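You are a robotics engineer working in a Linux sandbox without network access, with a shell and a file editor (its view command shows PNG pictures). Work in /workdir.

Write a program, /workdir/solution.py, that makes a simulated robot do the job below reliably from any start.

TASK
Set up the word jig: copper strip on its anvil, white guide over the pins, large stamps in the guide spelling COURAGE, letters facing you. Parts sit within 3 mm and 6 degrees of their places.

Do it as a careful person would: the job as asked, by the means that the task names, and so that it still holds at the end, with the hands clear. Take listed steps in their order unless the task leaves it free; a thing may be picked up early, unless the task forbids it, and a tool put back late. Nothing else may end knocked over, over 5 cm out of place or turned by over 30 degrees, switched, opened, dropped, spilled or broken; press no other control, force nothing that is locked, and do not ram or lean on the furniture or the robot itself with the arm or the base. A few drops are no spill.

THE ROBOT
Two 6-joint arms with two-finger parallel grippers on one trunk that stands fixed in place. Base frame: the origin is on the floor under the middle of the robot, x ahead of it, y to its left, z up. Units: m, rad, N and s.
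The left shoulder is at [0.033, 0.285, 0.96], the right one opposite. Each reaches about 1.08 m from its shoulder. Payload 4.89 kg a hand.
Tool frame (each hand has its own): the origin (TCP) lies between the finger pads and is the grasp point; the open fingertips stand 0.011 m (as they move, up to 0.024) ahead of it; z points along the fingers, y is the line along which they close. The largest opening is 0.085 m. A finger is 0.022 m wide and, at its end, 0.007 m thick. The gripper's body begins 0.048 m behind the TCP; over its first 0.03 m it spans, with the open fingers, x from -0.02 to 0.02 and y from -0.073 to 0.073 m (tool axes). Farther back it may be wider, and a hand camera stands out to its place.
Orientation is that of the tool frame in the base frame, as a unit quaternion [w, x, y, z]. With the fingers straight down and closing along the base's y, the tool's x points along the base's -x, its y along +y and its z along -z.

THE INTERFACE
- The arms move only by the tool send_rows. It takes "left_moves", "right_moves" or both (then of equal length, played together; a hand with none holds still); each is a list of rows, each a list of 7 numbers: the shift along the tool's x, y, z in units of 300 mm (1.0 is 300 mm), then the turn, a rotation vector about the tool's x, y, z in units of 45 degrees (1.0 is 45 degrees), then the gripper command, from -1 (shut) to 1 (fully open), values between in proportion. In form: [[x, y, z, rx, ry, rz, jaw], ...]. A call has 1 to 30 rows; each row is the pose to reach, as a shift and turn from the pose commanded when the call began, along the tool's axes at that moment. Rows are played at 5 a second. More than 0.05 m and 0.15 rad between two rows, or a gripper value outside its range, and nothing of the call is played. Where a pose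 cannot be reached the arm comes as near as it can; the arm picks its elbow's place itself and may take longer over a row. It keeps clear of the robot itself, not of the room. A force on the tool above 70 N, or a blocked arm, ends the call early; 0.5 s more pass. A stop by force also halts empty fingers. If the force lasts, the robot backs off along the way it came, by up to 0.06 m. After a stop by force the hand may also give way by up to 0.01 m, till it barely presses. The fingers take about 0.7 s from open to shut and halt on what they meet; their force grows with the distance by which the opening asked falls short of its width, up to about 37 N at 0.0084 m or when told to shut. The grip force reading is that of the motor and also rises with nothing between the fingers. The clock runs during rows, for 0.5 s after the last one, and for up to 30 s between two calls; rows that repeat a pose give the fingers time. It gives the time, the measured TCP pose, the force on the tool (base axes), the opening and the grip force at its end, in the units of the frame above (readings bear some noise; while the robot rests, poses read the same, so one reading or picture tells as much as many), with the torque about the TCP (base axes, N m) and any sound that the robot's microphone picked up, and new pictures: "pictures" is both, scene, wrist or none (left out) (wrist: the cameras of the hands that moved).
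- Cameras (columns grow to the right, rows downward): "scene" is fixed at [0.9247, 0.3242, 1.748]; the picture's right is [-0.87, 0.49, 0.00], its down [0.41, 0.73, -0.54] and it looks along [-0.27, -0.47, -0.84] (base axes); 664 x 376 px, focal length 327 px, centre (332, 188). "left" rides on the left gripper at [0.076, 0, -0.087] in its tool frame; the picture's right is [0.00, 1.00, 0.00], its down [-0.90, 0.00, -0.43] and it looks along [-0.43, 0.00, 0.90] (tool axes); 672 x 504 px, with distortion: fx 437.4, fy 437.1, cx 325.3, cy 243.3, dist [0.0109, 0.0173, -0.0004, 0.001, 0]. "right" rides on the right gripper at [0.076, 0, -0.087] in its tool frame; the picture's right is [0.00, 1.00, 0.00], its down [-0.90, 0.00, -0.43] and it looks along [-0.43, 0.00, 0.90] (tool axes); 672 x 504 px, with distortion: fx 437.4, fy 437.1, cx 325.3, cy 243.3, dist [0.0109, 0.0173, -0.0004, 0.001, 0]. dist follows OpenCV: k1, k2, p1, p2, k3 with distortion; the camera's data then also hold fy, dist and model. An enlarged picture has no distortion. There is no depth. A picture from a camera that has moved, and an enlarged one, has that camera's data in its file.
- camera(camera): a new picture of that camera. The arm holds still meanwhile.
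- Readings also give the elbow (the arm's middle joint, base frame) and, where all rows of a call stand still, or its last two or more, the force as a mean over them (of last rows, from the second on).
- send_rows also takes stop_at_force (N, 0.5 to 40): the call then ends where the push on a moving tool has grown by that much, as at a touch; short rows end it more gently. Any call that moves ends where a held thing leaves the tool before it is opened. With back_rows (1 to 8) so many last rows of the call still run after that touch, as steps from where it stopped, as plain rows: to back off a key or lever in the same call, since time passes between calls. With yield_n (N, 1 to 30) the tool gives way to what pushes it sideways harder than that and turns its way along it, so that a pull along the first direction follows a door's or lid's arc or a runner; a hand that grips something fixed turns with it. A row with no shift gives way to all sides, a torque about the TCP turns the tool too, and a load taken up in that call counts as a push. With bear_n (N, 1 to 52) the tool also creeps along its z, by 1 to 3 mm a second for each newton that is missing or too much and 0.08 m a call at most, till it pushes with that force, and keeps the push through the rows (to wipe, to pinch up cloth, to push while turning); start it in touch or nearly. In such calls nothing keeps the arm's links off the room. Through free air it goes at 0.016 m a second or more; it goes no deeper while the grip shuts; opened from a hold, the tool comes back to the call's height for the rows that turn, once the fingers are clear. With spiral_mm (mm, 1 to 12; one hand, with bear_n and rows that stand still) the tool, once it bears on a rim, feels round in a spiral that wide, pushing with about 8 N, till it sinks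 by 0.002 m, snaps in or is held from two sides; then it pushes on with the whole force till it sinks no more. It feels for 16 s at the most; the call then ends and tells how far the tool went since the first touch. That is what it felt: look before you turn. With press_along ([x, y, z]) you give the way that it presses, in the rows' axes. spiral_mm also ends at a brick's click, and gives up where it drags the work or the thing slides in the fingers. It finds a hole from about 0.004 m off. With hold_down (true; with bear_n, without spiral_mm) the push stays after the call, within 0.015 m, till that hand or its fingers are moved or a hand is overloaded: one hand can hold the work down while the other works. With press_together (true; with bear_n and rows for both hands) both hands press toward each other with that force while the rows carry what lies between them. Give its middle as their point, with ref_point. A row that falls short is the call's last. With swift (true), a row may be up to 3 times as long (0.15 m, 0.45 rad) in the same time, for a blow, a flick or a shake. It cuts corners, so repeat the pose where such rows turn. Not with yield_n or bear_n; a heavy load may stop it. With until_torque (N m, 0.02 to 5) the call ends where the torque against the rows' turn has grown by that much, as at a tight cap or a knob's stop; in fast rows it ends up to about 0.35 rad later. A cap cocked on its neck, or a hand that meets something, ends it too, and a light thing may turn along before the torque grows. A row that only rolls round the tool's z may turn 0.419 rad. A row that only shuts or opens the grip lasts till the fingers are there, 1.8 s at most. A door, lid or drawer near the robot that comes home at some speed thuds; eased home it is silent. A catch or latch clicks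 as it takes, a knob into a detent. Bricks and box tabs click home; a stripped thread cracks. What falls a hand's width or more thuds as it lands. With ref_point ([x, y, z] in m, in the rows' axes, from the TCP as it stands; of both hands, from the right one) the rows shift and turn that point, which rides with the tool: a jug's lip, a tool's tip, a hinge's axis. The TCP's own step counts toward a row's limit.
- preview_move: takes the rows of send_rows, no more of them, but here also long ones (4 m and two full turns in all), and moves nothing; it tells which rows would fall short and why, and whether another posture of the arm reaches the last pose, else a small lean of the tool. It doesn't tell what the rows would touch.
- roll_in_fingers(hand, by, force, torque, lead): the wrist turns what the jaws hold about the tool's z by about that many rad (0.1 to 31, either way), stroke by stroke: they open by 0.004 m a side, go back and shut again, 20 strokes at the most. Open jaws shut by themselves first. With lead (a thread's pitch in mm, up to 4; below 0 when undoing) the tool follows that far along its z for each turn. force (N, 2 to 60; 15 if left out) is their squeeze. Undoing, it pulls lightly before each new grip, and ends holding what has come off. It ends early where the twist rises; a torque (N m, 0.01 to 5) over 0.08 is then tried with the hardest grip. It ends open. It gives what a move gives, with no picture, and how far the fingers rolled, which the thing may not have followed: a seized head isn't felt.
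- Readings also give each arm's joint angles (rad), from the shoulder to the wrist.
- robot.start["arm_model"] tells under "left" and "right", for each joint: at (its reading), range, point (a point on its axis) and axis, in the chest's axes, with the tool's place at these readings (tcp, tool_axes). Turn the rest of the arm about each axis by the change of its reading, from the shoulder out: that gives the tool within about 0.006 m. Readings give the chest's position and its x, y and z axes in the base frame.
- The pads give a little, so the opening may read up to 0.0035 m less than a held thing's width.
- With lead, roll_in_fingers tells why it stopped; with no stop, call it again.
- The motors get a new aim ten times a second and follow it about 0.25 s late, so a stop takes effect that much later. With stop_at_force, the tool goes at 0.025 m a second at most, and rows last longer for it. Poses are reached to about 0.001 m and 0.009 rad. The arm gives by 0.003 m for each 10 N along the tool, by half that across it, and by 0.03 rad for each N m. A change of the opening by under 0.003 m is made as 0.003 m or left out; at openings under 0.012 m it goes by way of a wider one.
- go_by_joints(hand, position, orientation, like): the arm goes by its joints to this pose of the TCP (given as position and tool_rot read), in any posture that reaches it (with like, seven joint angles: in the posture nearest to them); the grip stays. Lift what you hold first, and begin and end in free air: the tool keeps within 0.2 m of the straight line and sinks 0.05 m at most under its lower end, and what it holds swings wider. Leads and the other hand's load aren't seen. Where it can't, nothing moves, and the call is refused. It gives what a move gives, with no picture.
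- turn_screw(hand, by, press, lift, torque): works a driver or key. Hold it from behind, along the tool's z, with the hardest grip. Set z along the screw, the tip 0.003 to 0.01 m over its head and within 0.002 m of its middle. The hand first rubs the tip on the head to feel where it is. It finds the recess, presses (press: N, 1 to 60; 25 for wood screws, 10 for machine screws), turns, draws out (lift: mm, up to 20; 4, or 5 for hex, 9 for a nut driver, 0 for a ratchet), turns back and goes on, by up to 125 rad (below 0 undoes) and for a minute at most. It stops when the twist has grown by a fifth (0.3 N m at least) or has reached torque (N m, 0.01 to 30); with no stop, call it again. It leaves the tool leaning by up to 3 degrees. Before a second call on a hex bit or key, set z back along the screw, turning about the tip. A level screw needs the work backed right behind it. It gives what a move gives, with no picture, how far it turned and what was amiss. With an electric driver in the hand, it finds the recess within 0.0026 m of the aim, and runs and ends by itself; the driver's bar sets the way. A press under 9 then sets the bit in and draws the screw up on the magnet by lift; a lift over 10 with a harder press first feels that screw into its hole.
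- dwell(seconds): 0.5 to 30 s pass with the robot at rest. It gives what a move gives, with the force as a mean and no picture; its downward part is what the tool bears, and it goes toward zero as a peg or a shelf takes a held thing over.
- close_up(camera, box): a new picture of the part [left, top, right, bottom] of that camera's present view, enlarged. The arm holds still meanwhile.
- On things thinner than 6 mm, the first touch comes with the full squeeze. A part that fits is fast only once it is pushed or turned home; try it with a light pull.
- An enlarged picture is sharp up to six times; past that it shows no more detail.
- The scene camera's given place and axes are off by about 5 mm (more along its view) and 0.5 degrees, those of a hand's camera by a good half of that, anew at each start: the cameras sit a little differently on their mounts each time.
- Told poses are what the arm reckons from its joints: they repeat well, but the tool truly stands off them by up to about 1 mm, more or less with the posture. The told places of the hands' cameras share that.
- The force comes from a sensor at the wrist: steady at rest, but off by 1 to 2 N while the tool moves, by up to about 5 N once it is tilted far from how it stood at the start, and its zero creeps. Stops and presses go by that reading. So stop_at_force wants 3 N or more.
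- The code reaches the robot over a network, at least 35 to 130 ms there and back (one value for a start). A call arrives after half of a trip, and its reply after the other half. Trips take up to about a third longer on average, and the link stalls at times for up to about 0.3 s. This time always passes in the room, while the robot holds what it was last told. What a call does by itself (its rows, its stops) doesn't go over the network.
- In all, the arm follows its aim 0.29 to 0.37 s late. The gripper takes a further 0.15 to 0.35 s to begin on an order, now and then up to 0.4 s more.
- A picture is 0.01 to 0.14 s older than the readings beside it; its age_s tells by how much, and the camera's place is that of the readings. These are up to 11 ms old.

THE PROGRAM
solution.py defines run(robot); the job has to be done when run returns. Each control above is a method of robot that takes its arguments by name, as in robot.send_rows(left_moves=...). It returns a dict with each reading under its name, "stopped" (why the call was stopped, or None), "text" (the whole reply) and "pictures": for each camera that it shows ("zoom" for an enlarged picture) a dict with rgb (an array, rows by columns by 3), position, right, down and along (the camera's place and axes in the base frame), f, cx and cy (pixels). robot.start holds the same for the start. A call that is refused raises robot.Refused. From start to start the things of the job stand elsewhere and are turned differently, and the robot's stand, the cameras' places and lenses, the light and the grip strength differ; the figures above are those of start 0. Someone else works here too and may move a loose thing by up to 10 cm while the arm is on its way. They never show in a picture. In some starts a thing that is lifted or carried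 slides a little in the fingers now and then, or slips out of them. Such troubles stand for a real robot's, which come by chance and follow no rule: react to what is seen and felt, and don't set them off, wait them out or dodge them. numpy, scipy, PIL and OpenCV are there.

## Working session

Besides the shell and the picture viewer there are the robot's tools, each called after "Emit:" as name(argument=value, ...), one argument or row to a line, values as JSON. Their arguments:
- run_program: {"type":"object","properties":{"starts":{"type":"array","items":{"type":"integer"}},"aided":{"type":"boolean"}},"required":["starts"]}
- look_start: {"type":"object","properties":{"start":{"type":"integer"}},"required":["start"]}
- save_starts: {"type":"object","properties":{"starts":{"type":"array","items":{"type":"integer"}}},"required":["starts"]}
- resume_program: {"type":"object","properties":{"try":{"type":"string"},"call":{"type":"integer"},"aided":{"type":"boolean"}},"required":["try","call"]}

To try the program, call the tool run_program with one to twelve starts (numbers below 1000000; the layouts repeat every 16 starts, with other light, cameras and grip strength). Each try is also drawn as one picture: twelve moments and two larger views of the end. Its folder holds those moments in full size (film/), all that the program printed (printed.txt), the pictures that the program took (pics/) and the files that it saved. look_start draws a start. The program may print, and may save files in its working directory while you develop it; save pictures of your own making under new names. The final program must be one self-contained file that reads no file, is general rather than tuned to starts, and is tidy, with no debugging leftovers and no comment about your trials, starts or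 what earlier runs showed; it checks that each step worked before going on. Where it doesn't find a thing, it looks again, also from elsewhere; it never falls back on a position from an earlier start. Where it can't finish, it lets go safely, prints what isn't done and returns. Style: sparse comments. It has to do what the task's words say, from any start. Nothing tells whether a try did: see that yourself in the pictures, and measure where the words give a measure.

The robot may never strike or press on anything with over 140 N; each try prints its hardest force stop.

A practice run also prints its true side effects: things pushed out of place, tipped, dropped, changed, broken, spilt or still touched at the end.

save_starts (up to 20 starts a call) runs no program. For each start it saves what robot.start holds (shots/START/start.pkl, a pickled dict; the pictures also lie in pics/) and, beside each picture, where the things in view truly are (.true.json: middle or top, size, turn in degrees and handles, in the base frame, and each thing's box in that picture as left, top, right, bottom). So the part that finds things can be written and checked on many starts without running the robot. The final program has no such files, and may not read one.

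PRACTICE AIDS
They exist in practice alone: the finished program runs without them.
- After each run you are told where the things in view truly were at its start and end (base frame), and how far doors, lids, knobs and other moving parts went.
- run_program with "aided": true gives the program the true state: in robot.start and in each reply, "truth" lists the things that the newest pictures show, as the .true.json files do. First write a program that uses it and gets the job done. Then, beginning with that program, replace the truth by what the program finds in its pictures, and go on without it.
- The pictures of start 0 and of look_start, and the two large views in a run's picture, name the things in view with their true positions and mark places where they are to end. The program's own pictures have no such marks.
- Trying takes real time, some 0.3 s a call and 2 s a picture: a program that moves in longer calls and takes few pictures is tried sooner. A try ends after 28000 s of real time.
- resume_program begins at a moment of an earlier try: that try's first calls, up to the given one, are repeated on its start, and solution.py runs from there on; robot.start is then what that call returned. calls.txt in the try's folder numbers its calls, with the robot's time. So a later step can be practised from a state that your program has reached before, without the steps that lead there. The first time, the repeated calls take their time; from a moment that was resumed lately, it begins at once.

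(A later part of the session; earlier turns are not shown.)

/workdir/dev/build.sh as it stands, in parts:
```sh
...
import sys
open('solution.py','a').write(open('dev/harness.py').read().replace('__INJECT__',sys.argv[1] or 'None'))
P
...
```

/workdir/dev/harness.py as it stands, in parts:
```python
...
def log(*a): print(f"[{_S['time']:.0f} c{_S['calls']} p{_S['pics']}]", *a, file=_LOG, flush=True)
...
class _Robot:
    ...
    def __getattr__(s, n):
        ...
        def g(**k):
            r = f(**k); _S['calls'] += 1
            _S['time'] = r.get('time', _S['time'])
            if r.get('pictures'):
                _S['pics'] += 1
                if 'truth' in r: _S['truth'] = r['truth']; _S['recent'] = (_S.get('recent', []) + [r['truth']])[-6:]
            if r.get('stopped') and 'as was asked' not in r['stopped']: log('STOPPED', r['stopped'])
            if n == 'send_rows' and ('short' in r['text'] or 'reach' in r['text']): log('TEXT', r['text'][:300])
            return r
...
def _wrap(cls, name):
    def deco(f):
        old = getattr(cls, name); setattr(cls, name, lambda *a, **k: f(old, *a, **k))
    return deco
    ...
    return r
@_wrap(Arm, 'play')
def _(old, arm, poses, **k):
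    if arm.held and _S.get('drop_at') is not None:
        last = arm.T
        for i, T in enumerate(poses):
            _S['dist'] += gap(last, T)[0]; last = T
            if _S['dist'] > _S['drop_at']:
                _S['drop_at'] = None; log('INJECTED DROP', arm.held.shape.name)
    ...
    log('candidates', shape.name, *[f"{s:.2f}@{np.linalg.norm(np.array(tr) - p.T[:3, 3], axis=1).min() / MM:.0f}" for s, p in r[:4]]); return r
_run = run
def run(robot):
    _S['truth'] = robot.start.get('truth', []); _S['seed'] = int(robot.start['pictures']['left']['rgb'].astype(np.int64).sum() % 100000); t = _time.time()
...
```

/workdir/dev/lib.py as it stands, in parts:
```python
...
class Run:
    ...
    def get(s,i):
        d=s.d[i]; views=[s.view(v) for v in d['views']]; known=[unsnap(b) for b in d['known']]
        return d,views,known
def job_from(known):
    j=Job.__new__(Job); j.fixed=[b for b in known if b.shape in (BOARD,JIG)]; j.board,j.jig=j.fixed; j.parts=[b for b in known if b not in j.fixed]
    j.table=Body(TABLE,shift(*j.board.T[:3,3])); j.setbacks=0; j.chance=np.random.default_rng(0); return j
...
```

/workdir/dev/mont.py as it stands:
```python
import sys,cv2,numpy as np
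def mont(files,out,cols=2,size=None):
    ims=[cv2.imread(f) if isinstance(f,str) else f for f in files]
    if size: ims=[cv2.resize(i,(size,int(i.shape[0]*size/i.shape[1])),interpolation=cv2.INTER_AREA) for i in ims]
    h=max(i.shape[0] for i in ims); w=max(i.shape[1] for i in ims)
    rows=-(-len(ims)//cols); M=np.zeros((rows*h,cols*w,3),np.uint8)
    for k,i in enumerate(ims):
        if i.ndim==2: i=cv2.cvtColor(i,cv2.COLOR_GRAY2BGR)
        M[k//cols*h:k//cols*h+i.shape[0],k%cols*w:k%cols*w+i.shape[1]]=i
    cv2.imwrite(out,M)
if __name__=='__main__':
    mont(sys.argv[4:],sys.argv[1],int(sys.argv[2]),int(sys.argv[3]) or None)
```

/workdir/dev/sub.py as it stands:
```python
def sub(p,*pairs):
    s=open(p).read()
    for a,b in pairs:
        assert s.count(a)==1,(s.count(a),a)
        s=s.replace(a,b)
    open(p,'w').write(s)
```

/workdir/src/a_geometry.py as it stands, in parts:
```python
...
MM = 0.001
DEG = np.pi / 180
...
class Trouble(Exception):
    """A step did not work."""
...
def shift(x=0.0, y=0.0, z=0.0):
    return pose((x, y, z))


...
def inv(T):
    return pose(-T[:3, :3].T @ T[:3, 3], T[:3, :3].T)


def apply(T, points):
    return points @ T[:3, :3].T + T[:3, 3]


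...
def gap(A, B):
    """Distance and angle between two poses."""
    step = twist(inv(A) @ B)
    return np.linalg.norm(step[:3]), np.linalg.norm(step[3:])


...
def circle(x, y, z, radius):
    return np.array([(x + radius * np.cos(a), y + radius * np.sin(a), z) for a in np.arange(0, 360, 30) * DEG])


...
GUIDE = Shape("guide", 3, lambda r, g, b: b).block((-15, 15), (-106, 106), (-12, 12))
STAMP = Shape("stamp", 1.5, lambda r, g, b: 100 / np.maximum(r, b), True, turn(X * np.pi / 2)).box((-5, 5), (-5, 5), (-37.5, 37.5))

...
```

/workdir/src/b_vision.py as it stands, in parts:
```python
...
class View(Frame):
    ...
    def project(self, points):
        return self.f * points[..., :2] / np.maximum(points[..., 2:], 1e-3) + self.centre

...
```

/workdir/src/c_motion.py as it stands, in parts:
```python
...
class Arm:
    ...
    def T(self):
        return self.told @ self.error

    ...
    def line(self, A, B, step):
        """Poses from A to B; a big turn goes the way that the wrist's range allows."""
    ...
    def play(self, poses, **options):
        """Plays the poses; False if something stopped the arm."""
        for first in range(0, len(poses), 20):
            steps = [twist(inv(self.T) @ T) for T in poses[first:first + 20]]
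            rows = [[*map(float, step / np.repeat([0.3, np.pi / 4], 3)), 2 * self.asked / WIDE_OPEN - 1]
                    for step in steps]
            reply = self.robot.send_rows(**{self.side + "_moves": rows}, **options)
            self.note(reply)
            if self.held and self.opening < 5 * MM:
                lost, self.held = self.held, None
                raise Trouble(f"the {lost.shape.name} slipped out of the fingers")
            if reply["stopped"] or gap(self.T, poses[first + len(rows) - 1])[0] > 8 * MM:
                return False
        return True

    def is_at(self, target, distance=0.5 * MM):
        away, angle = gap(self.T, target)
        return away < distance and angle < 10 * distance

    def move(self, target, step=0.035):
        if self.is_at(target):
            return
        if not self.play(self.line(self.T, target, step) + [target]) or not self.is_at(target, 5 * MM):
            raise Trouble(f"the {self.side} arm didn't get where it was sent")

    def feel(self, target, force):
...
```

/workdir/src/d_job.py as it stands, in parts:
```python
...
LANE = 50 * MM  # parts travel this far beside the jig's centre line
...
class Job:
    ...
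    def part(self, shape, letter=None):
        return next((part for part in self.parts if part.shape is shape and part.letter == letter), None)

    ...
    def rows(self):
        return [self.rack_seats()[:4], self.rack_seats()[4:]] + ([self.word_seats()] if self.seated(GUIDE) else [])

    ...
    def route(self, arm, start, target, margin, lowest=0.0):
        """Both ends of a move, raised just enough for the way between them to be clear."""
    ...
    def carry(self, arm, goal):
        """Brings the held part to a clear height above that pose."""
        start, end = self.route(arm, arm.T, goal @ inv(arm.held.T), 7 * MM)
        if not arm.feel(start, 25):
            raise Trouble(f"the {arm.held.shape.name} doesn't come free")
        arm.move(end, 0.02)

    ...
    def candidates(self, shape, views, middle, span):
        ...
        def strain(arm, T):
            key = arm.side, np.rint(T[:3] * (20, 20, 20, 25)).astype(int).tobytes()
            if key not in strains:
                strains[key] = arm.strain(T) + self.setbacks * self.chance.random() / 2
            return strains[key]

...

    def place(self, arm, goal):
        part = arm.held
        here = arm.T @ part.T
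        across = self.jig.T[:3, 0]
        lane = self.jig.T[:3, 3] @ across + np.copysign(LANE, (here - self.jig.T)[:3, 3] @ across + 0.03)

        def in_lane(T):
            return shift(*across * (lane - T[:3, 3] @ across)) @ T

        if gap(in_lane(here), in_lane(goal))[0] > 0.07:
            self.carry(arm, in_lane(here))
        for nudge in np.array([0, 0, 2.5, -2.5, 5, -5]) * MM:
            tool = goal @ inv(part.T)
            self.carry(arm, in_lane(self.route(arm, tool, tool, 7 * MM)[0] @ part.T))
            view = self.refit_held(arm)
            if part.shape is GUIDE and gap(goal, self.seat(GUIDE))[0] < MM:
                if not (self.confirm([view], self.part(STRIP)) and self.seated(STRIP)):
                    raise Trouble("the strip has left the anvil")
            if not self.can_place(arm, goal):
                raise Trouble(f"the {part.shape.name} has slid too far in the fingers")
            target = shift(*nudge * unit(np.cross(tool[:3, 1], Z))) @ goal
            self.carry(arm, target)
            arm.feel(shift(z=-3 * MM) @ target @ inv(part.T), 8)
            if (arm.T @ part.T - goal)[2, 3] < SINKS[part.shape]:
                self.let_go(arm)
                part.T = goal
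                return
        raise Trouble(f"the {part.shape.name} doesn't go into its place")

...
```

Emit:
run_program(
  starts=[17,19,22,23,30,31],
  aided=true,
)

```text
start 17: the program ran to its end; ended at 572 s after 294 calls; force stops 0; side effects: none; picture: runs/010_start17/film.png
truly, at the start (base frame, m): copper strip middle [0.79, -0.158, 0.822], turned -90.0 degrees; stamp guide middle [0.895, 0.05, 0.821], turned -90.0 degrees; large letter stamp middle [0.88, 0.274, 0.846], turned -90.0 degrees; large letter stamp middle [0.88, -0.142, 0.846], turned -90.0 degrees; large letter stamp middle [0.88, -0.206, 0.846], turned -90.0 degrees; large letter stamp middle [0.88, -0.174, 0.846], turned -90.0 degrees; large letter stamp middle [0.88, 0.306, 0.846], turned -90.0 degrees; large letter stamp middle [0.88, 0.21, 0.846], turned -90.0 degrees; large letter stamp middle [0.88, 0.242, 0.846], turned -90.0 degrees; spare letter stamp middle [0.88, -0.11, 0.846], turned -90.0 degrees; word jig middle [0.795, 0.05, 0.842], turned -90.0 degrees; blue work board middle [0.835, 0.05, 0.815], turned -90.0 degrees
truly, at the end (base frame, m): copper strip middle [0.795, 0.05, 0.838], turned -90.0 degrees; stamp guide middle [0.795, 0.05, 0.857], turned -90.0 degrees; large letter stamp middle [0.796, 0.104, 0.876], turned -90.0 degrees; large letter stamp middle [0.852, 0.01, 0.814], turned -14.0 degrees; large letter stamp middle [0.844, -0.053, 0.814], turned -15.0 degrees; large letter stamp middle [0.849, -0.175, 0.846], turned -91.0 degrees; large letter stamp middle [0.803, 0.231, 0.814], turned -89.0 degrees; large letter stamp middle [0.832, -0.03, 0.814], turned 178.0 degrees; large letter stamp middle [0.846, 0.159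, 0.846], turned -95.0 degrees
truly, parts that move: silverware drawer slides from 0 (shut) to 330 (open) mm: 0 at the start, 0 to 0 on the way, 0 at the end; silver blank length turns from 0 (shut) to 75 (open) degrees: 0 at the start, 0 to 0 on the way, 0 at the end; tool drawer slides from 0 (shut) to 330 (open) mm: 0 at the start, 0 to 0 on the way, 0 at the end; silver blank length turns from 0 (shut) to 75 (open) degrees: 0 at the start, 0 to 0 on the way, 0 at the end; silver blank length turns from 0 (shut) to 75 (open) degrees: 0 at the start, 0 to 0 on the way, 0 at the end
Not in place: O, U, R, A, G, E.

start 19: the program ran to its end; ended at 510 s after 269 calls; force stops 0; side effects: none; picture: runs/010_start19/film.png
truly, at the start (base frame, m): copper strip middle [0.79, -0.258, 0.822], turned -90.0 degrees; stamp guide middle [0.895, -0.05, 0.821], turned -90.0 degrees; large letter stamp middle [0.88, 0.174, 0.846], turned -90.0 degrees; large letter stamp middle [0.88, -0.242, 0.846], turned -90.0 degrees; large letter stamp middle [0.88, -0.306, 0.846], turned -90.0 degrees; large letter stamp middle [0.88, -0.274, 0.846], turned -90.0 degrees; large letter stamp middle [0.88, 0.206, 0.846], turned -90.0 degrees; large letter stamp middle [0.88, 0.11, 0.846], turned -90.0 degrees; large letter stamp middle [0.88, 0.142, 0.846], turned -90.0 degrees; spare letter stamp middle [0.88, -0.21, 0.846], turned -90.0 degrees; word jig middle [0.795, -0.05, 0.842], turned -90.0 degrees
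truly, at the end (base frame, m): stamp guide middle [0.795, -0.051, 0.857], turned -90.0 degrees; large letter stamp middle [0.795, 0.004, 0.876], turned -90.0 degrees; large letter stamp middle [0.842, -0.03, 0.814], turned 37.0 degrees; large letter stamp middle [0.795, -0.032, 0.876], turned -90.0 degrees; large letter stamp middle [0.877, -0.083, 0.814], turned 179.0 degrees; large letter stamp middle [0.909, -0.001, 0.814], turned 179.0 degrees; large letter stamp middle [0.84, 0.017, 0.821], turned -172.0 degrees; large letter stamp middle [0.88, 0.142, 0.846], turned -90.0 degrees
truly, parts that move: silverware drawer slides from 0 (shut) to 330 (open) mm: 0 at the start, 0 to 0 on the way, 0 at the end; silver blank length turns from 0 (shut) to 75 (open) degrees: 0 at the start, 0 to 0 on the way, 0 at the end; stock drawer slides from 0 (shut) to 330 (open) mm: 0 at the start, 0 to 0 on the way, 0 at the end; tool drawer slides from 0 (shut) to 330 (open) mm: 0 at the start, 0 to 0 on the way, 0 at the end; silver blank length turns from 0 (shut) to 75 (open) degrees: 0 at the start, 0 to 0 on the way, 0 at the end; silver blank length turns from 0 (shut) to 75 (open) degrees: 0 at the start, 0 to 0 on the way, 0 at the end; silver blank length turns from 0 (shut) to 75 (open) degrees: 0 at the start, 0 to 0 on the way, 0 at the end
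Not in place: O, R, A, G, E.

start 22: the program ran to its end; ended at 556 s after 291 calls; force stops 0; side effects: none; picture: runs/010_start22/film.png
truly, at the start (base frame, m): copper strip middle [0.74, -0.208, 0.822], turned -90.0 degrees; stamp guide middle [0.845, 0.0, 0.821], turned -90.0 degrees; large letter stamp middle [0.83, 0.224, 0.846], turned -90.0 degrees; large letter stamp middle [0.83, -0.192, 0.846], turned -90.0 degrees; large letter stamp middle [0.83, -0.256, 0.846], turned -90.0 degrees; large letter stamp middle [0.83, -0.224, 0.846], turned -90.0 degrees; large letter stamp middle [0.83, 0.256, 0.846], turned -90.0 degrees; large letter stamp middle [0.83, 0.16, 0.846], turned -90.0 degrees; large letter stamp middle [0.83, 0.192, 0.846], turned -90.0 degrees; spare letter stamp middle [0.83, -0.16, 0.846], turned -90.0 degrees; finished cuff bracelet middle [0.952, 0.3, 0.803], turned -10.0 degrees; word jig middle [0.745, 0.0, 0.842], turned -90.0 degrees; brass key tag middle [0.945, 0.4, 0.801], turned -85.0 degrees; blue work board middle [0.785, 0.0, 0.815], turned -90.0 degrees
truly, at the end (base frame, m): stamp guide middle [0.745, 0.0, 0.857], turned -90.0 degrees; large letter stamp middle [0.745, 0.054, 0.876], turned -90.0 degrees; large letter stamp middle [0.804, -0.098, 0.814], turned -165.0 degrees; large letter stamp middle [0.745, 0.018, 0.876], turned -90.0 degrees; large letter stamp middle [0.796, -0.073, 0.814], turned -12.0 degrees; large letter stamp middle [0.798, 0.096, 0.814], turned -179.0 degrees; large letter stamp middle [0.797, -0.021, 0.814], turned 160.0 degrees; large letter stamp middle [0.782, 0.033, 0.814], turned 21.0 degrees
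truly, parts that move: silverware drawer slides from 0 (shut) to 330 (open) mm: 0 at the start, 0 to 0 on the way, 0 at the end; silver blank length turns from 0 (shut) to 75 (open) degrees: 0 at the start, 0 to 0 on the way, 0 at the end; tool drawer slides from 0 (shut) to 330 (open) mm: 0 at the start, 0 to 0 on the way, 0 at the end; silver blank length turns from 0 (shut) to 75 (open) degrees: 0 at the start, 0 to 0 on the way, 0 at the end; silver blank length turns from 0 (shut) to 75 (open) degrees: 0 at the start, 0 to 0 on the way, 0 at the end; silver blank length turns from 0 (shut) to 75 (open) degrees: 0 at the start, 0 to 0 on the way, 0 at the end
Not in place: C, O, R, A, G, E.

start 23: the program ran to its end; ended at 150 s after 68 calls; force stops 0; side effects: none; picture: runs/010_start23/film.png
truly, at the start (base frame, m): copper strip middle [0.79, -0.108, 0.822], turned -90.0 degrees; stamp guide middle [0.895, 0.1, 0.821], turned -90.0 degrees; large letter stamp middle [0.88, 0.324, 0.846], turned -90.0 degrees; large letter stamp middle [0.88, -0.092, 0.846], turned -90.0 degrees; large letter stamp middle [0.88, -0.156, 0.846], turned -90.0 degrees; large letter stamp middle [0.88, -0.124, 0.846], turned -90.0 degrees; large letter stamp middle [0.88, 0.356, 0.846], turned -90.0 degrees; large letter stamp middle [0.88, 0.26, 0.846], turned -90.0 degrees; large letter stamp middle [0.88, 0.292, 0.846], turned -90.0 degrees; spare letter stamp middle [0.88, -0.06, 0.846], turned -90.0 degrees; word jig middle [0.795, 0.1, 0.842], turned -90.0 degrees
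truly, at the end (base frame, m): copper strip middle [0.836, -0.108, 0.81], turned -90.0 degrees; stamp guide middle [0.895, 0.1, 0.821], turned -90.0 degrees; large letter stamp middle [0.88, 0.324, 0.846], turned -90.0 degrees; large letter stamp middle [0.882, -0.092, 0.847], turned -90.0 degrees; large letter stamp middle [0.88, -0.156, 0.846], turned -90.0 degrees; large letter stamp middle [0.88, -0.124, 0.846], turned -90.0 degrees; large letter stamp middle [0.88, 0.356, 0.846], turned -90.0 degrees; large letter stamp middle [0.88, 0.26, 0.846], turned -90.0 degrees; large letter stamp middle [0.88, 0.292, 0.846], turned -90.0 degrees; spare letter stamp middle [0.88, -0.06, 0.846], turned -90.0 degrees; word jig middle [0.795, 0.1, 0.842], turned -90.0 degrees; blue work board middle [0.835, 0.1, 0.815], turned -90.0 degrees; notebook page middle [1.066, 0.032, 0.811], its own corners [[0.965, 0.107, 0.811], [0.962, -0.039, 0.811], [1.167, -0.043, 0.811], [1.169, 0.103, 0.811]], 100% lying open; spiral notebook middle [1.069, 0.035, 0.807], turned 89.0 degrees; blue masking tape roll middle [1.094, -0.242, 0.816], turned -90.0 degrees; steel dish middle [1.089, -0.251, 0.814], turned -90.0 degrees
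truly, parts that move: silverware drawer slides from 0 (shut) to 330 (open) mm: 0 at the start, 0 to 0 on the way, 0 at the end; silver blank length turns from 0 (shut) to 75 (open) degrees: 0 at the start, 0 to 0 on the way, 0 at the end; tool drawer slides from 0 (shut) to 330 (open) mm: 0 at the start, 0 to 0 on the way, 0 at the end
Stopped: the left arm didn't get where it was sent.
Not in place: the strip, the guide, C, O, U, R, A, G, E.

start 30: the program ran to its end; ended at 528 s after 263 calls; force stops 0; side effects: none; picture: runs/010_start30/film.png
truly, at the start (base frame, m): copper strip middle [0.74, -0.108, 0.822], turned -90.0 degrees; stamp guide middle [0.845, 0.1, 0.821], turned -90.0 degrees; large letter stamp middle [0.83, 0.324, 0.846], turned -90.0 degrees; large letter stamp middle [0.83, -0.092, 0.846], turned -90.0 degrees; large letter stamp middle [0.83, -0.156, 0.846], turned -90.0 degrees; large letter stamp middle [0.83, -0.124, 0.846], turned -90.0 degrees; large letter stamp middle [0.83, 0.356, 0.846], turned -90.0 degrees; large letter stamp middle [0.83, 0.26, 0.846], turned -90.0 degrees; large letter stamp middle [0.83, 0.292, 0.846], turned -90.0 degrees; brass key tag middle [0.945, 0.5, 0.801], turned -85.0 degrees; finished cuff bracelet middle [0.952, 0.401, 0.803], turned -10.0 degrees
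truly, at the end (base frame, m): copper strip middle [0.745, 0.1, 0.838], turned -90.0 degrees; stamp guide middle [0.745, 0.1, 0.857], turned -90.0 degrees; large letter stamp middle [0.792, 0.202, 0.814], turned 8.0 degrees; large letter stamp middle [0.802, 0.113, 0.814], turned -165.0 degrees; large letter stamp middle [0.745, 0.118, 0.876], turned -90.0 degrees; large letter stamp middle [0.845, 0.083, 0.814], turned -64.0 degrees; large letter stamp middle [0.79, 0.051, 0.814], turned -17.0 degrees; large letter stamp middle [0.796, 0.255, 0.846], turned -91.0 degrees; large letter stamp middle [0.795, 0.28, 0.846], turned -93.0 degrees
truly, parts that move: silverware drawer slides from 0 (shut) to 330 (open) mm: 0 at the start, 0 to 0 on the way, 0 at the end; silver blank length turns from 0 (shut) to 75 (open) degrees: 0 at the start, 0 to 0 on the way, 0 at the end; silver blank length turns from 0 (shut) to 75 (open) degrees: 0 at the start, 0 to 0 on the way, 0 at the end; silver blank length turns from 0 (shut) to 75 (open) degrees: 0 at the start, 0 to 0 on the way, 0 at the end; silver blank length turns from 0 (shut) to 75 (open) degrees: 0 at the start, 0 to 0 on the way, 0 at the end; tool drawer slides from 0 (shut) to 330 (open) mm: 0 at the start, 0 to 0 on the way, 0 at the end
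Stopped: the left arm didn't get where it was sent.
Not in place: C, O, R, A, G, E.

start 31: the program ran to its end; ended at 523 s after 288 calls; force stops 0; side effects: none; picture: runs/010_start31/film.png
truly, at the start (base frame, m): copper strip middle [0.74, -0.108, 0.822], turned -90.0 degrees; stamp guide middle [0.845, 0.1, 0.821], turned -90.0 degrees; large letter stamp middle [0.83, 0.324, 0.846], turned -90.0 degrees; large letter stamp middle [0.83, -0.092, 0.846], turned -90.0 degrees; large letter stamp middle [0.83, -0.156, 0.846], turned -90.0 degrees; large letter stamp middle [0.83, -0.124, 0.846], turned -90.0 degrees; large letter stamp middle [0.83, 0.356, 0.846], turned -90.0 degrees; large letter stamp middle [0.83, 0.26, 0.846], turned -90.0 degrees; large letter stamp middle [0.83, 0.292, 0.846], turned -90.0 degrees; word jig middle [0.745, 0.1, 0.842], turned -90.0 degrees; finished cuff bracelet middle [0.952, 0.401, 0.803], turned -10.0 degrees; brass key tag middle [0.945, 0.5, 0.801], turned -85.0 degrees; blue work board middle [0.785, 0.1, 0.815], turned -90.0 degrees; spare letter stamp middle [0.83, -0.06, 0.846], turned -90.0 degrees
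truly, at the end (base frame, m): stamp guide middle [0.745, 0.1, 0.857], turned -90.0 degrees; large letter stamp middle [0.795, 0.253, 0.814], turned -17.0 degrees; large letter stamp middle [0.793, 0.046, 0.814], turned -165.0 degrees; large letter stamp middle [0.745, 0.118, 0.876], turned -90.0 degrees; large letter stamp middle [0.778, 0.1, 0.844], turned -90.0 degrees; large letter stamp middle [0.819, 0.059, 0.814], turned 163.0 degrees; large letter stamp middle [0.779, 0.269, 0.814], turned -1.0 degrees; large letter stamp middle [0.807, 0.217, 0.814], turned 177.0 degrees
truly, parts that move: silverware drawer slides from 0 (shut) to 330 (open) mm: 0 at the start, 0 to 0 on the way, 0 at the end; silver blank length turns from 0 (shut) to 75 (open) degrees: 0 at the start, 0 to 0 on the way, 0 at the end; tool drawer slides from 0 (shut) to 330 (open) mm: 0 at the start, 0 to 0 on the way, 0 at the end; silver blank length turns from 0 (shut) to 75 (open) degrees: 0 at the start, 0 to 0 on the way, 0 at the end; silver blank length turns from 0 (shut) to 75 (open) degrees: 0 at the start, 0 to 0 on the way, 0 at the end; silver blank length turns from 0 (shut) to 75 (open) degrees: 0 at the start, 0 to 0 on the way, 0 at the end
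Not in place: C, O, R, A, G, E.
```

```bash
cd /workdir && tail -8 runs/010_start23/log.txt | cut -c1-420; echo; tail -5 runs/010_start30/log.txt | cut -c1-420; tail -4 runs/010_start23/calls.txt | cut -c1-300;  grep -h ">>>\|STOPPED" runs/010_start{17,19,22,31}/log.txt | cut -c1-200 | sed 's/\[[^]]*\]//' | sort | uniq -c
python - <<'E'
exec(open('/workdir/dev/lib.py').read())
ims=[]
for s in (17,19,22,30,31):
    r=Run(f'010_start{s}'); f=[i for i,d in enumerate(r.d) if d['tag']=='find' and d['shape']=='stamp']
    d,views,known=r.get(f[-1] if s==30 else f[-2]); ims.append(views[1].rgb.astype(np.uint8)[...,::-1]); print(s,f)
ims.append(cv2.imread(sorted(glob.glob('/workdir/runs/010_start23/film/*'))[-1]))
mont(ims,'/workdir/tmp/m.png',3,600)
E
```

```text
left_ft_force: [-0.5, -1.4, -0.4]
left_torque: [0.21, -0.05, 0.05]
left_gripper_width: 0.0218
left_finger_force: 0.0
left_joint angles: [0.407, 1.333, 0.0, 0.063, 1.475, 1.41, -1.157]
left_elbow: [0.437,
[150 c68] >>> Not in place: the strip, the guide, C, O, U, R, A, G, E.
[150 c68 p22] end 206s real, cpu 38

[484 c239 p54]  confirm stamp E True n134 s0.63>0.63 moved [0. 0. 0. 0. 0. 0.] [831. 292. 847.] r[-0. -0. -0.] err[0.7 0.2 1.4] true yaw -90.0 tilt 0 E:0.95/s0.70
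[494 c244 p54] INJECTED DROP stamp
[523 c259] >>> Stopped: the left arm didn't get where it was sent.
[528 c263] >>> Not in place: C, O, R, A, G, E.
[528 c263 p57] end 526s real, cpu 55
65 146.2 s send_rows
66 147.4 s send_rows
67 148.6 s send_rows
68 149.9 s send_rows
      2  >>> Not in place: C, O, R, A, G, E.
      1  >>> Not in place: O, R, A, G, E.
      1  >>> Not in place: O, U, R, A, G, E.
17 [26, 29, 32, 35, 38, 41, 42]
19 [26, 34, 37, 40, 41, 42]
22 [22, 25, 33, 36, 39, 42, 43]
30 [21, 24, 32, 35, 38, 41]
31 [21, 24, 33, 36, 39, 42, 43]
```

View /workdir/tmp/m.png

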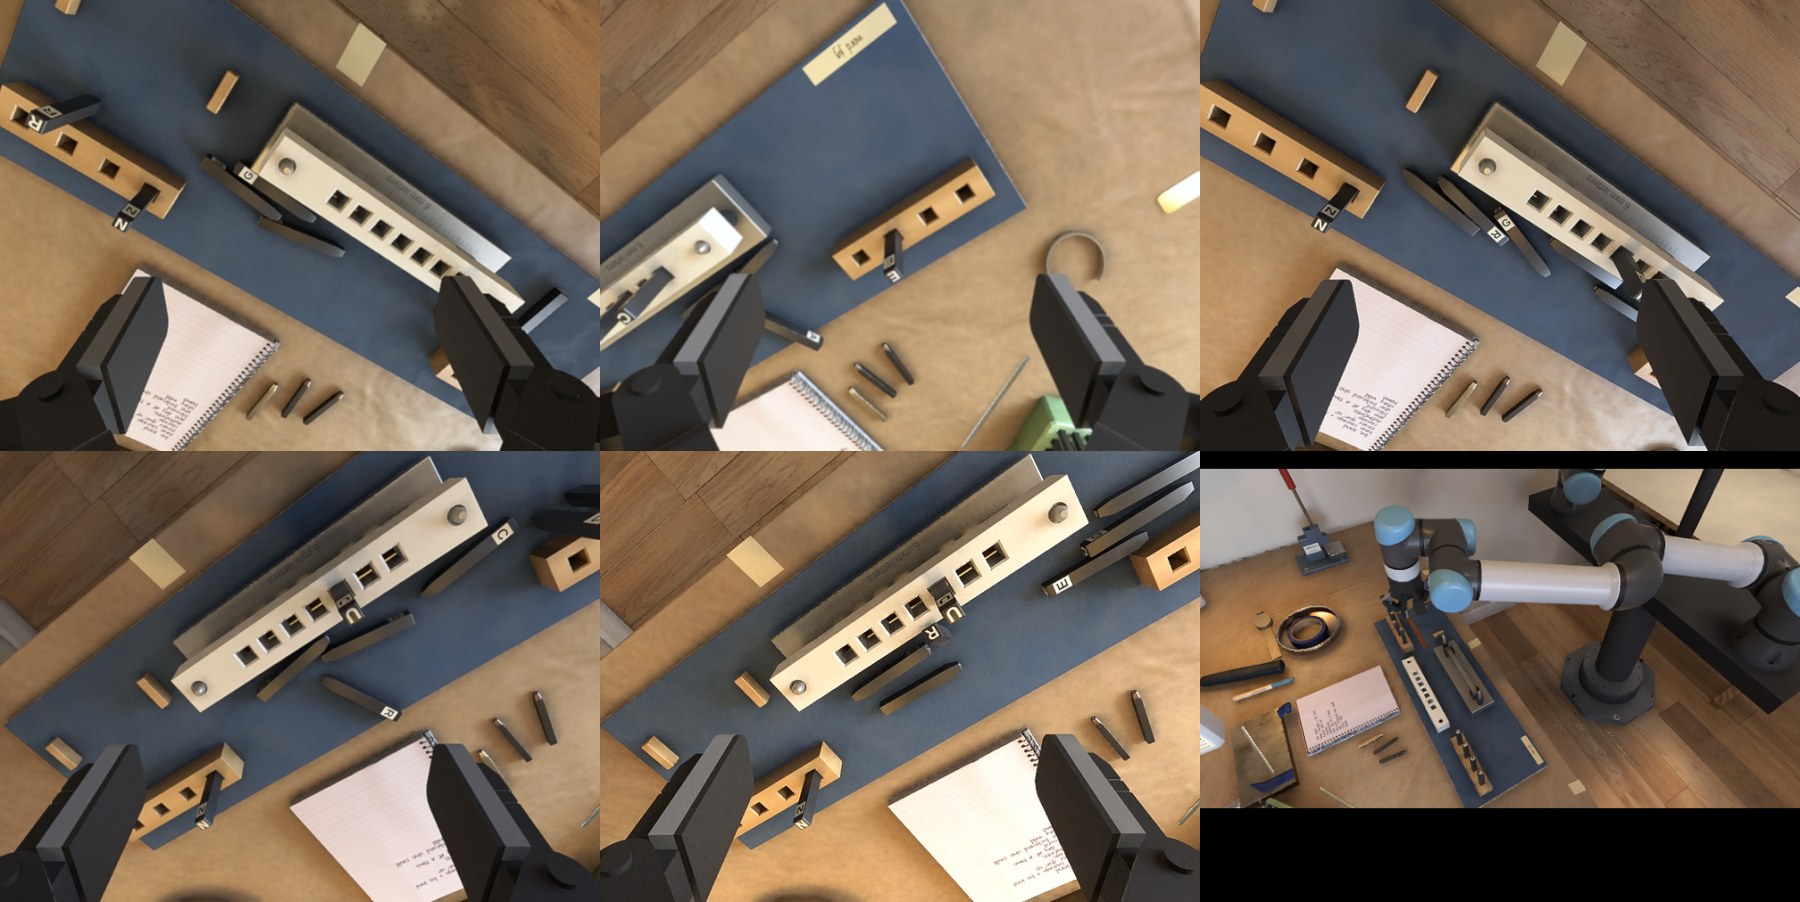

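```bash
cd /workdir && grep "^\[" runs/010_start23/log.txt | tail -9 | cut -c1-330; grep -A3 TEXT runs/010_start23/log.txt | head -8 | cut -c1-300; tail -22 runs/010_start30/calls.txt | tr '\n' ';'; python - <<'E'
exec(open('/workdir/dev/lib.py').read())
import json
for f in sorted(glob.glob('/workdir/runs/010_start30/pics/*.json'))[-3:]: print(f[-14:],json.load(open(f))['position'],json.load(open(f))['along'])
st=pickle.load(open('/workdir/shots/14/start.pkl','rb'))
class R: start=st
a=Arm(R,'left'); print(a.limits, a.home)
E
```

```text
[121 c54 p21] inspect G:0.93/s0.87 E:0.94/s0.85 C:0.94/s0.85 A:0.94/s0.81 => [('G', 0, 0.0), ('E', 0, 0.0), ('C', 0, 0.0), ('A', 0, 0.0)]
[121 c54 p21] plan strip  left cost 2.9 open 31 depth 7 z [ -0. -17. -99.] cam [ -0.  99. -17.] tip [-0.  -0.  -4.1] goal [795.  99. 837.] 0.5s
[129 c57 p22]  confirm strip  True n174 s0.79>0.87 moved [ 0.2  0.5 -0.2  0.   0.1  0. ] [ 790. -108.  821.] r[0. 0. 0.] err[ 0.2 -0.  -1. ] true yaw -90.0 tilt 0
[139 c62 p22] TEXT time: 139.0
[139 c62] >>> Stopped: the left arm didn't get where it was sent.
[141 c63 p22]   felt 5 short by [-0.1 -0.  51.6]
[150 c68 p22] TEXT time: 149.9
[150 c68] >>> Not in place: the strip, the guide, C, O, U, R, A, G, E.
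[150 c68 p22] end 206s real, cpu 38
[139 c62 p22] TEXT time: 139.0
left_position: [0.8363, -0.1028, 0.8766]
left_tool_rot: [0.062, 0.704, 0.704, -0.062]
left_ft_force: [-0.4, -1.1, -0.1]
--
[150 c68 p22] TEXT time: 149.9
left_position: [0.8343, -0.1017, 0.8973]
left_tool_rot: [0.065, 0.704, 0.705, -0.06]
242 489.8 s send_rows;243 492.4 s send_rows;244 493.9 s send_rows;245 495.6 s send_rows;246 497.7 s send_rows;247 501.1 s send_rows;248 503.1 s send_rows;249 505.9 s send_rows;250 508.0 s send_rows;251 509.2 s send_rows;252 509.3 s close_up;253 512.4 s send_rows;254 513.7 s send_rows;255 513.8 s close_up;256 516.9 s send_rows;257 518.1 s send_rows;258 518.3 s close_up;259 522.6 s send_rows;260 523.8 s send_rows;261 525.0 s send_rows;262 526.2 s send_rows;263 527.5 s send_rows;/292_zoom.json [0.6764, -0.0256, 1.1071] [0.3737, 0.2104, -0.9034]
/295_zoom.json [0.679, 0.1236, 1.1076] [0.3482, -0.2419, -0.9058]
/298_zoom.json [0.8168, 0.1855, 1.1063] [-0.0738, -0.421, -0.9041]
[[-2.97  2.97]
 [-1.66  1.95]
 [ 0.03  2.86]
 [-1.15  4.76]
 [-2.97  2.97]
 [-3.05  3.05]] [-0.22  0.16  1.54  1.69  1.57 -0.22]
```

```bash
cd /workdir && python - <<'P'
exec(open('dev/sub.py').read())
sub('src/a_geometry.py',("lambda r, g, b: 100 / np.maximum(r, b), True","lambda r, g, b: 100 / b, True"))
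sub('src/c_motion.py',
('''"""Plays the poses; False if something stopped the arm."""''','''"""Plays the poses for as long as the arm keeps up; False if something stopped it."""'''),
("""            if reply["stopped"] or gap(self.T, poses[first + len(rows) - 1])[0] > 8 * MM:
                return False
        return True
""","""            if reply["stopped"] or not self.is_at(poses[first + len(rows) - 1], 8 * MM):
                return not reply["stopped"]
        return True
"""),
("""        if self.is_at(target):
            return
        if not self.play(self.line(self.T, target, step) + [target]) or not self.is_at(target, 5 * MM):
            raise Trouble(f"the {self.side} arm didn't get where it was sent")
""","""        for tolerance in (0.5 * MM, 3 * MM, 5 * MM, 5 * MM):
            if self.is_at(target, tolerance):
                return
            if not self.play(self.line(self.T, target, step) + [target]):
                break
        raise Trouble(f"the {self.side} arm didn't get where it was sent")
"""))
sub('src/d_job.py',
("""        here = arm.T @ part.T
        across = self.jig.T[:3, 0]
        lane = self.jig.T[:3, 3] @ across + np.copysign(LANE, (here - self.jig.T)[:3, 3] @ across + 0.03)

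        def in_lane(T):
            return shift(*across * (lane - T[:3, 3] @ across)) @ T

        if gap(in_lane(here), in_lane(goal))[0] > 0.07:
            self.carry(arm, in_lane(here))
""","""        here = arm.T @ part.T
        side = 1 if (inv(self.jig.T) @ here)[0, 3] > 0.015 else -1
        lane = next((x for x in (side * LANE, 0, -LANE) if all(
            np.isfinite(arm.strain(self.in_lane(T, x) @ inv(part.T))) for T in (here, goal))), -LANE)
        if gap(self.in_lane(here, lane), self.in_lane(goal, lane))[0] > 0.07:
            self.carry(arm, self.in_lane(here, lane))
"""),
("self.carry(arm, in_lane(self.route(arm, tool, tool, 7 * MM)[0] @ part.T))","self.carry(arm, self.in_lane(self.route(arm, tool, tool, 7 * MM)[0] @ part.T, lane))"),
("""    def place(self, arm, goal):""","""    def in_lane(self, T, lane):
        return shift(*self.jig.T[:3, 0] * (lane - (inv(self.jig.T) @ T)[0, 3])) @ T

    def place(self, arm, goal):"""))
sub('dev/harness.py',("if n == 'send_rows' and ('short' in r['text'] or 'reach' in r['text']): log('TEXT', r['text'][:300])","if n == 'send_rows' and ('short' in r['text'] or 'reach' in r['text']): log('TEXT', [l[:200] for l in r['text'].split('\\n') if 'short' in l or 'reach' in l])"),
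("_run = run\n","""@_wrap(Arm, 'play')
def _(old, arm, poses, **k):
    r = old(arm, poses, **k)
    if r and not k and not arm.is_at(poses[-1], 3 * MM): log('  lag', arm.side, len(poses), 'rows', np.round(np.array(gap(arm.T, poses[-1])) / (MM, DEG), 1), (arm.T[:3, 3] / MM).round())
    return r
_run = run
"""))
P
cat > dev/t16.py <<'E'
exec(open('/workdir/dev/lib.py').read())
from multiprocessing import Pool
cv2.setNumThreads(1)
def case(a):
    name,i=a; r=Run(name); d,views,known=r.get(i); j=job_from(known); t=time.time()
    tr={tuple(o['centre']):o for t_ in d['recent'][-len(views):] for o in t_ if 'letter stamp' in o['name']}
    seats=[s[:3,3] for row in j.rows() for s in row]
    tr=[np.array(c) for c in tr if min(np.linalg.norm(np.array(c)-s) for s in seats)>0.006]
    c=j.candidates(STAMP,views,d['middle'],d['span'])
    inside=[x for x in tr if (np.abs(x[:2]-d['middle'])<np.array(d['span'])-0.015).all()]
    dist=lambda p:min([np.linalg.norm(p.T[:3,3]-x) for x in tr]+[9])
    got=[max([s for s,p in c if np.linalg.norm(p.T[:3,3]-x)<0.012]+[0]) for x in inside]
    false=[(s,p) for s,p in c if dist(p)>0.03]; near=[s for s,p in c if 0.012<dist(p)<=0.03]
    return f"{name[-2:]}/{i} {time.time()-t:.0f}s true "+' '.join(f"{g:.2f}"+('^' if x[2]>0.83 else '') for g,x in zip(got,inside))+" | false "+' '.join(f"{s:.2f}{tuple(((p.T-j.jig.T)[:3,3]/MM).round().astype(int))}" for s,p in false[:1])+" | near "+' '.join(f"{s:.2f}" for s in near[:2]),got,[s for s,p in false]
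if __name__=='__main__':
    cases=[(f'010_start{s}',i) for s in (17,19,22,30,31) for i,d in enumerate(Run(f'010_start{s}').d) if d['tag']=='find' and d['shape']=='stamp']
    with Pool(2) as P: res=P.map(case,cases,1)
    if len(sys.argv)>1: print('\n'.join(r[0] for r in res))
    ranks=[(sum(f>g for f in fs) if g>0.15 else 99) for _,gs,fs in res for g in gs]
    print('n',len(ranks),'first',sum(r==0 for r in ranks),'top3',sum(r<3 for r in ranks),'missed',sum(r==99 for r in ranks))
E
OMP_NUM_THREADS=1 python dev/t16.py v
```

```text
17/26 5s true 0.46^ | false 0.62(10, -27, 15) | near 
17/29 5s true 0.45^ 0.46^ | false 0.62(10, -20, 20) | near 
17/32 5s true 0.00^ | false 0.39(153, -88, 5) | near 0.24 0.17
17/35 4s true 0.44^ 0.44^ | false 0.30(166, -83, -13) | near 
17/38 5s true 0.31 0.00 0.00 | false 0.24(-5, 8, 73) | near 0.19
17/41 5s true 0.46 0.00 0.00 | false 0.23(55, -173, 32) | near 0.21 0.18
17/42 13s true 0.00 0.00 0.00^ 0.00 0.28 0.00^ 0.00 0.00 | false 0.23(-9, 1, 77) | near 0.31
19/26 5s true 0.50^ | false 0.31(67, 174, 9) | near 
19/34 5s true 0.00 0.54 | false 0.28(2, -29, 70) | near 0.41 0.29
19/37 5s true 0.00 0.45 0.45 | false 0.37(167, -65, -11) | near 0.39
19/40 5s true 0.34 0.00 0.45 0.00 | false  | near 0.35
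19/41 5s true  | false 0.30(64, 221, 13) | near 0.33
19/42 14s true 0.00 0.00 0.00 0.32 0.00 0.00 | false 0.23(3, -28, 61) | near 0.33 0.30
22/22 5s true  | false 0.32(159, -70, -3) | near 
22/25 5s true  | false 0.37(167, -102, -13) | near 
22/33 5s true 0.52 0.00 | false 0.36(162, -64, -7) | near 0.25
22/36 5s true 0.00 0.00 0.00 | false 0.35(162, -88, -7) | near 0.32 0.32
22/39 5s true 0.34 0.00 0.46^ | false 0.37(162, -81, -7) | near 0.30 0.26
22/42 4s true 0.27 0.29 0.00 0.00 | false 0.64(6, -23, 15) | near 0.33
22/43 13s true 0.00 0.00 0.00 0.00 0.00 0.00 0.00 | false 0.21(3, -30, 61) | near 
30/21 5s true 0.50^ | false 0.32(171, -33, -10) | near 
30/24 5s true 0.00^ 0.48^ | false 0.31(160, -65, -3) | near 
30/32 5s true 0.32 0.39 0.30^ | false 0.30(171, -57, -11) | near 
30/35 5s true 0.54 0.00 0.35 | false 0.33(168, -48, -13) | near 0.25 0.18
30/38 5s true 0.53 0.00 0.30 | false 0.41(69, -172, 9) | near 0.31
30/41 5s true 0.53 0.00 0.00 | false 0.36(67, -174, 8) | near 0.24
31/21 5s true  | false 0.54(-6, 41, 11) | near 
31/24 4s true 0.00 | false 0.22(24, -57, 48) | near 0.41 0.37
31/33 5s true 0.00 0.41^ | false 0.34(-32, 69, 2) | near 0.47
31/36 5s true 0.00 0.18^ 0.55 | false 0.30(16, -44, 63) | near 0.39
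31/39 5s true 0.39 0.35^ 0.52 | false 0.37(67, -172, 8) | near 
31/42 5s true 0.00 0.35^ 0.52 | false 0.37(66, -180, 9) | near 0.41
31/43 13s true 0.00 0.00 0.00^ 0.00 0.00 0.00 0.00 0.00 | false 0.37(69, -238, 7) | near 0.35 0.18
n 90 first 28 top3 37 missed 52
```

```bash
cd /workdir && cat > dev/t17.py <<'E'
exec(open('/workdir/dev/lib.py').read())
ims=[]
for a in sys.argv[1:]:
    s,i=a.split('/'); r=Run(f'*_start{s}' if '_' not in s else s); d,views,known=r.get(int(i)); j=job_from(known)
    tr={tuple(o['centre']) for t_ in d['recent'][-len(views):] for o in t_ if 'letter stamp' in o['name']}
    for v in views[:3]:
        im=v.rgb.astype(np.uint8)[...,::-1].copy()
        for c in list(tr)+[(*d['middle'],0.809)]:
            u=v.project(apply(inv(v.T@v.mount.T),np.array([c])))[0]; cv2.circle(im,tuple(u.astype(int)),4,(0,255,0) if c in tr else (0,0,255),1)
        cv2.putText(im,a,(5,20),0,0.7,(255,0,255),2); ims.append(im[:400])
mont(ims,'/workdir/tmp/m.png',3,600)
E
python dev/t17.py 22/25 31/24 19/34 22/36
```

```text
(no output)
```

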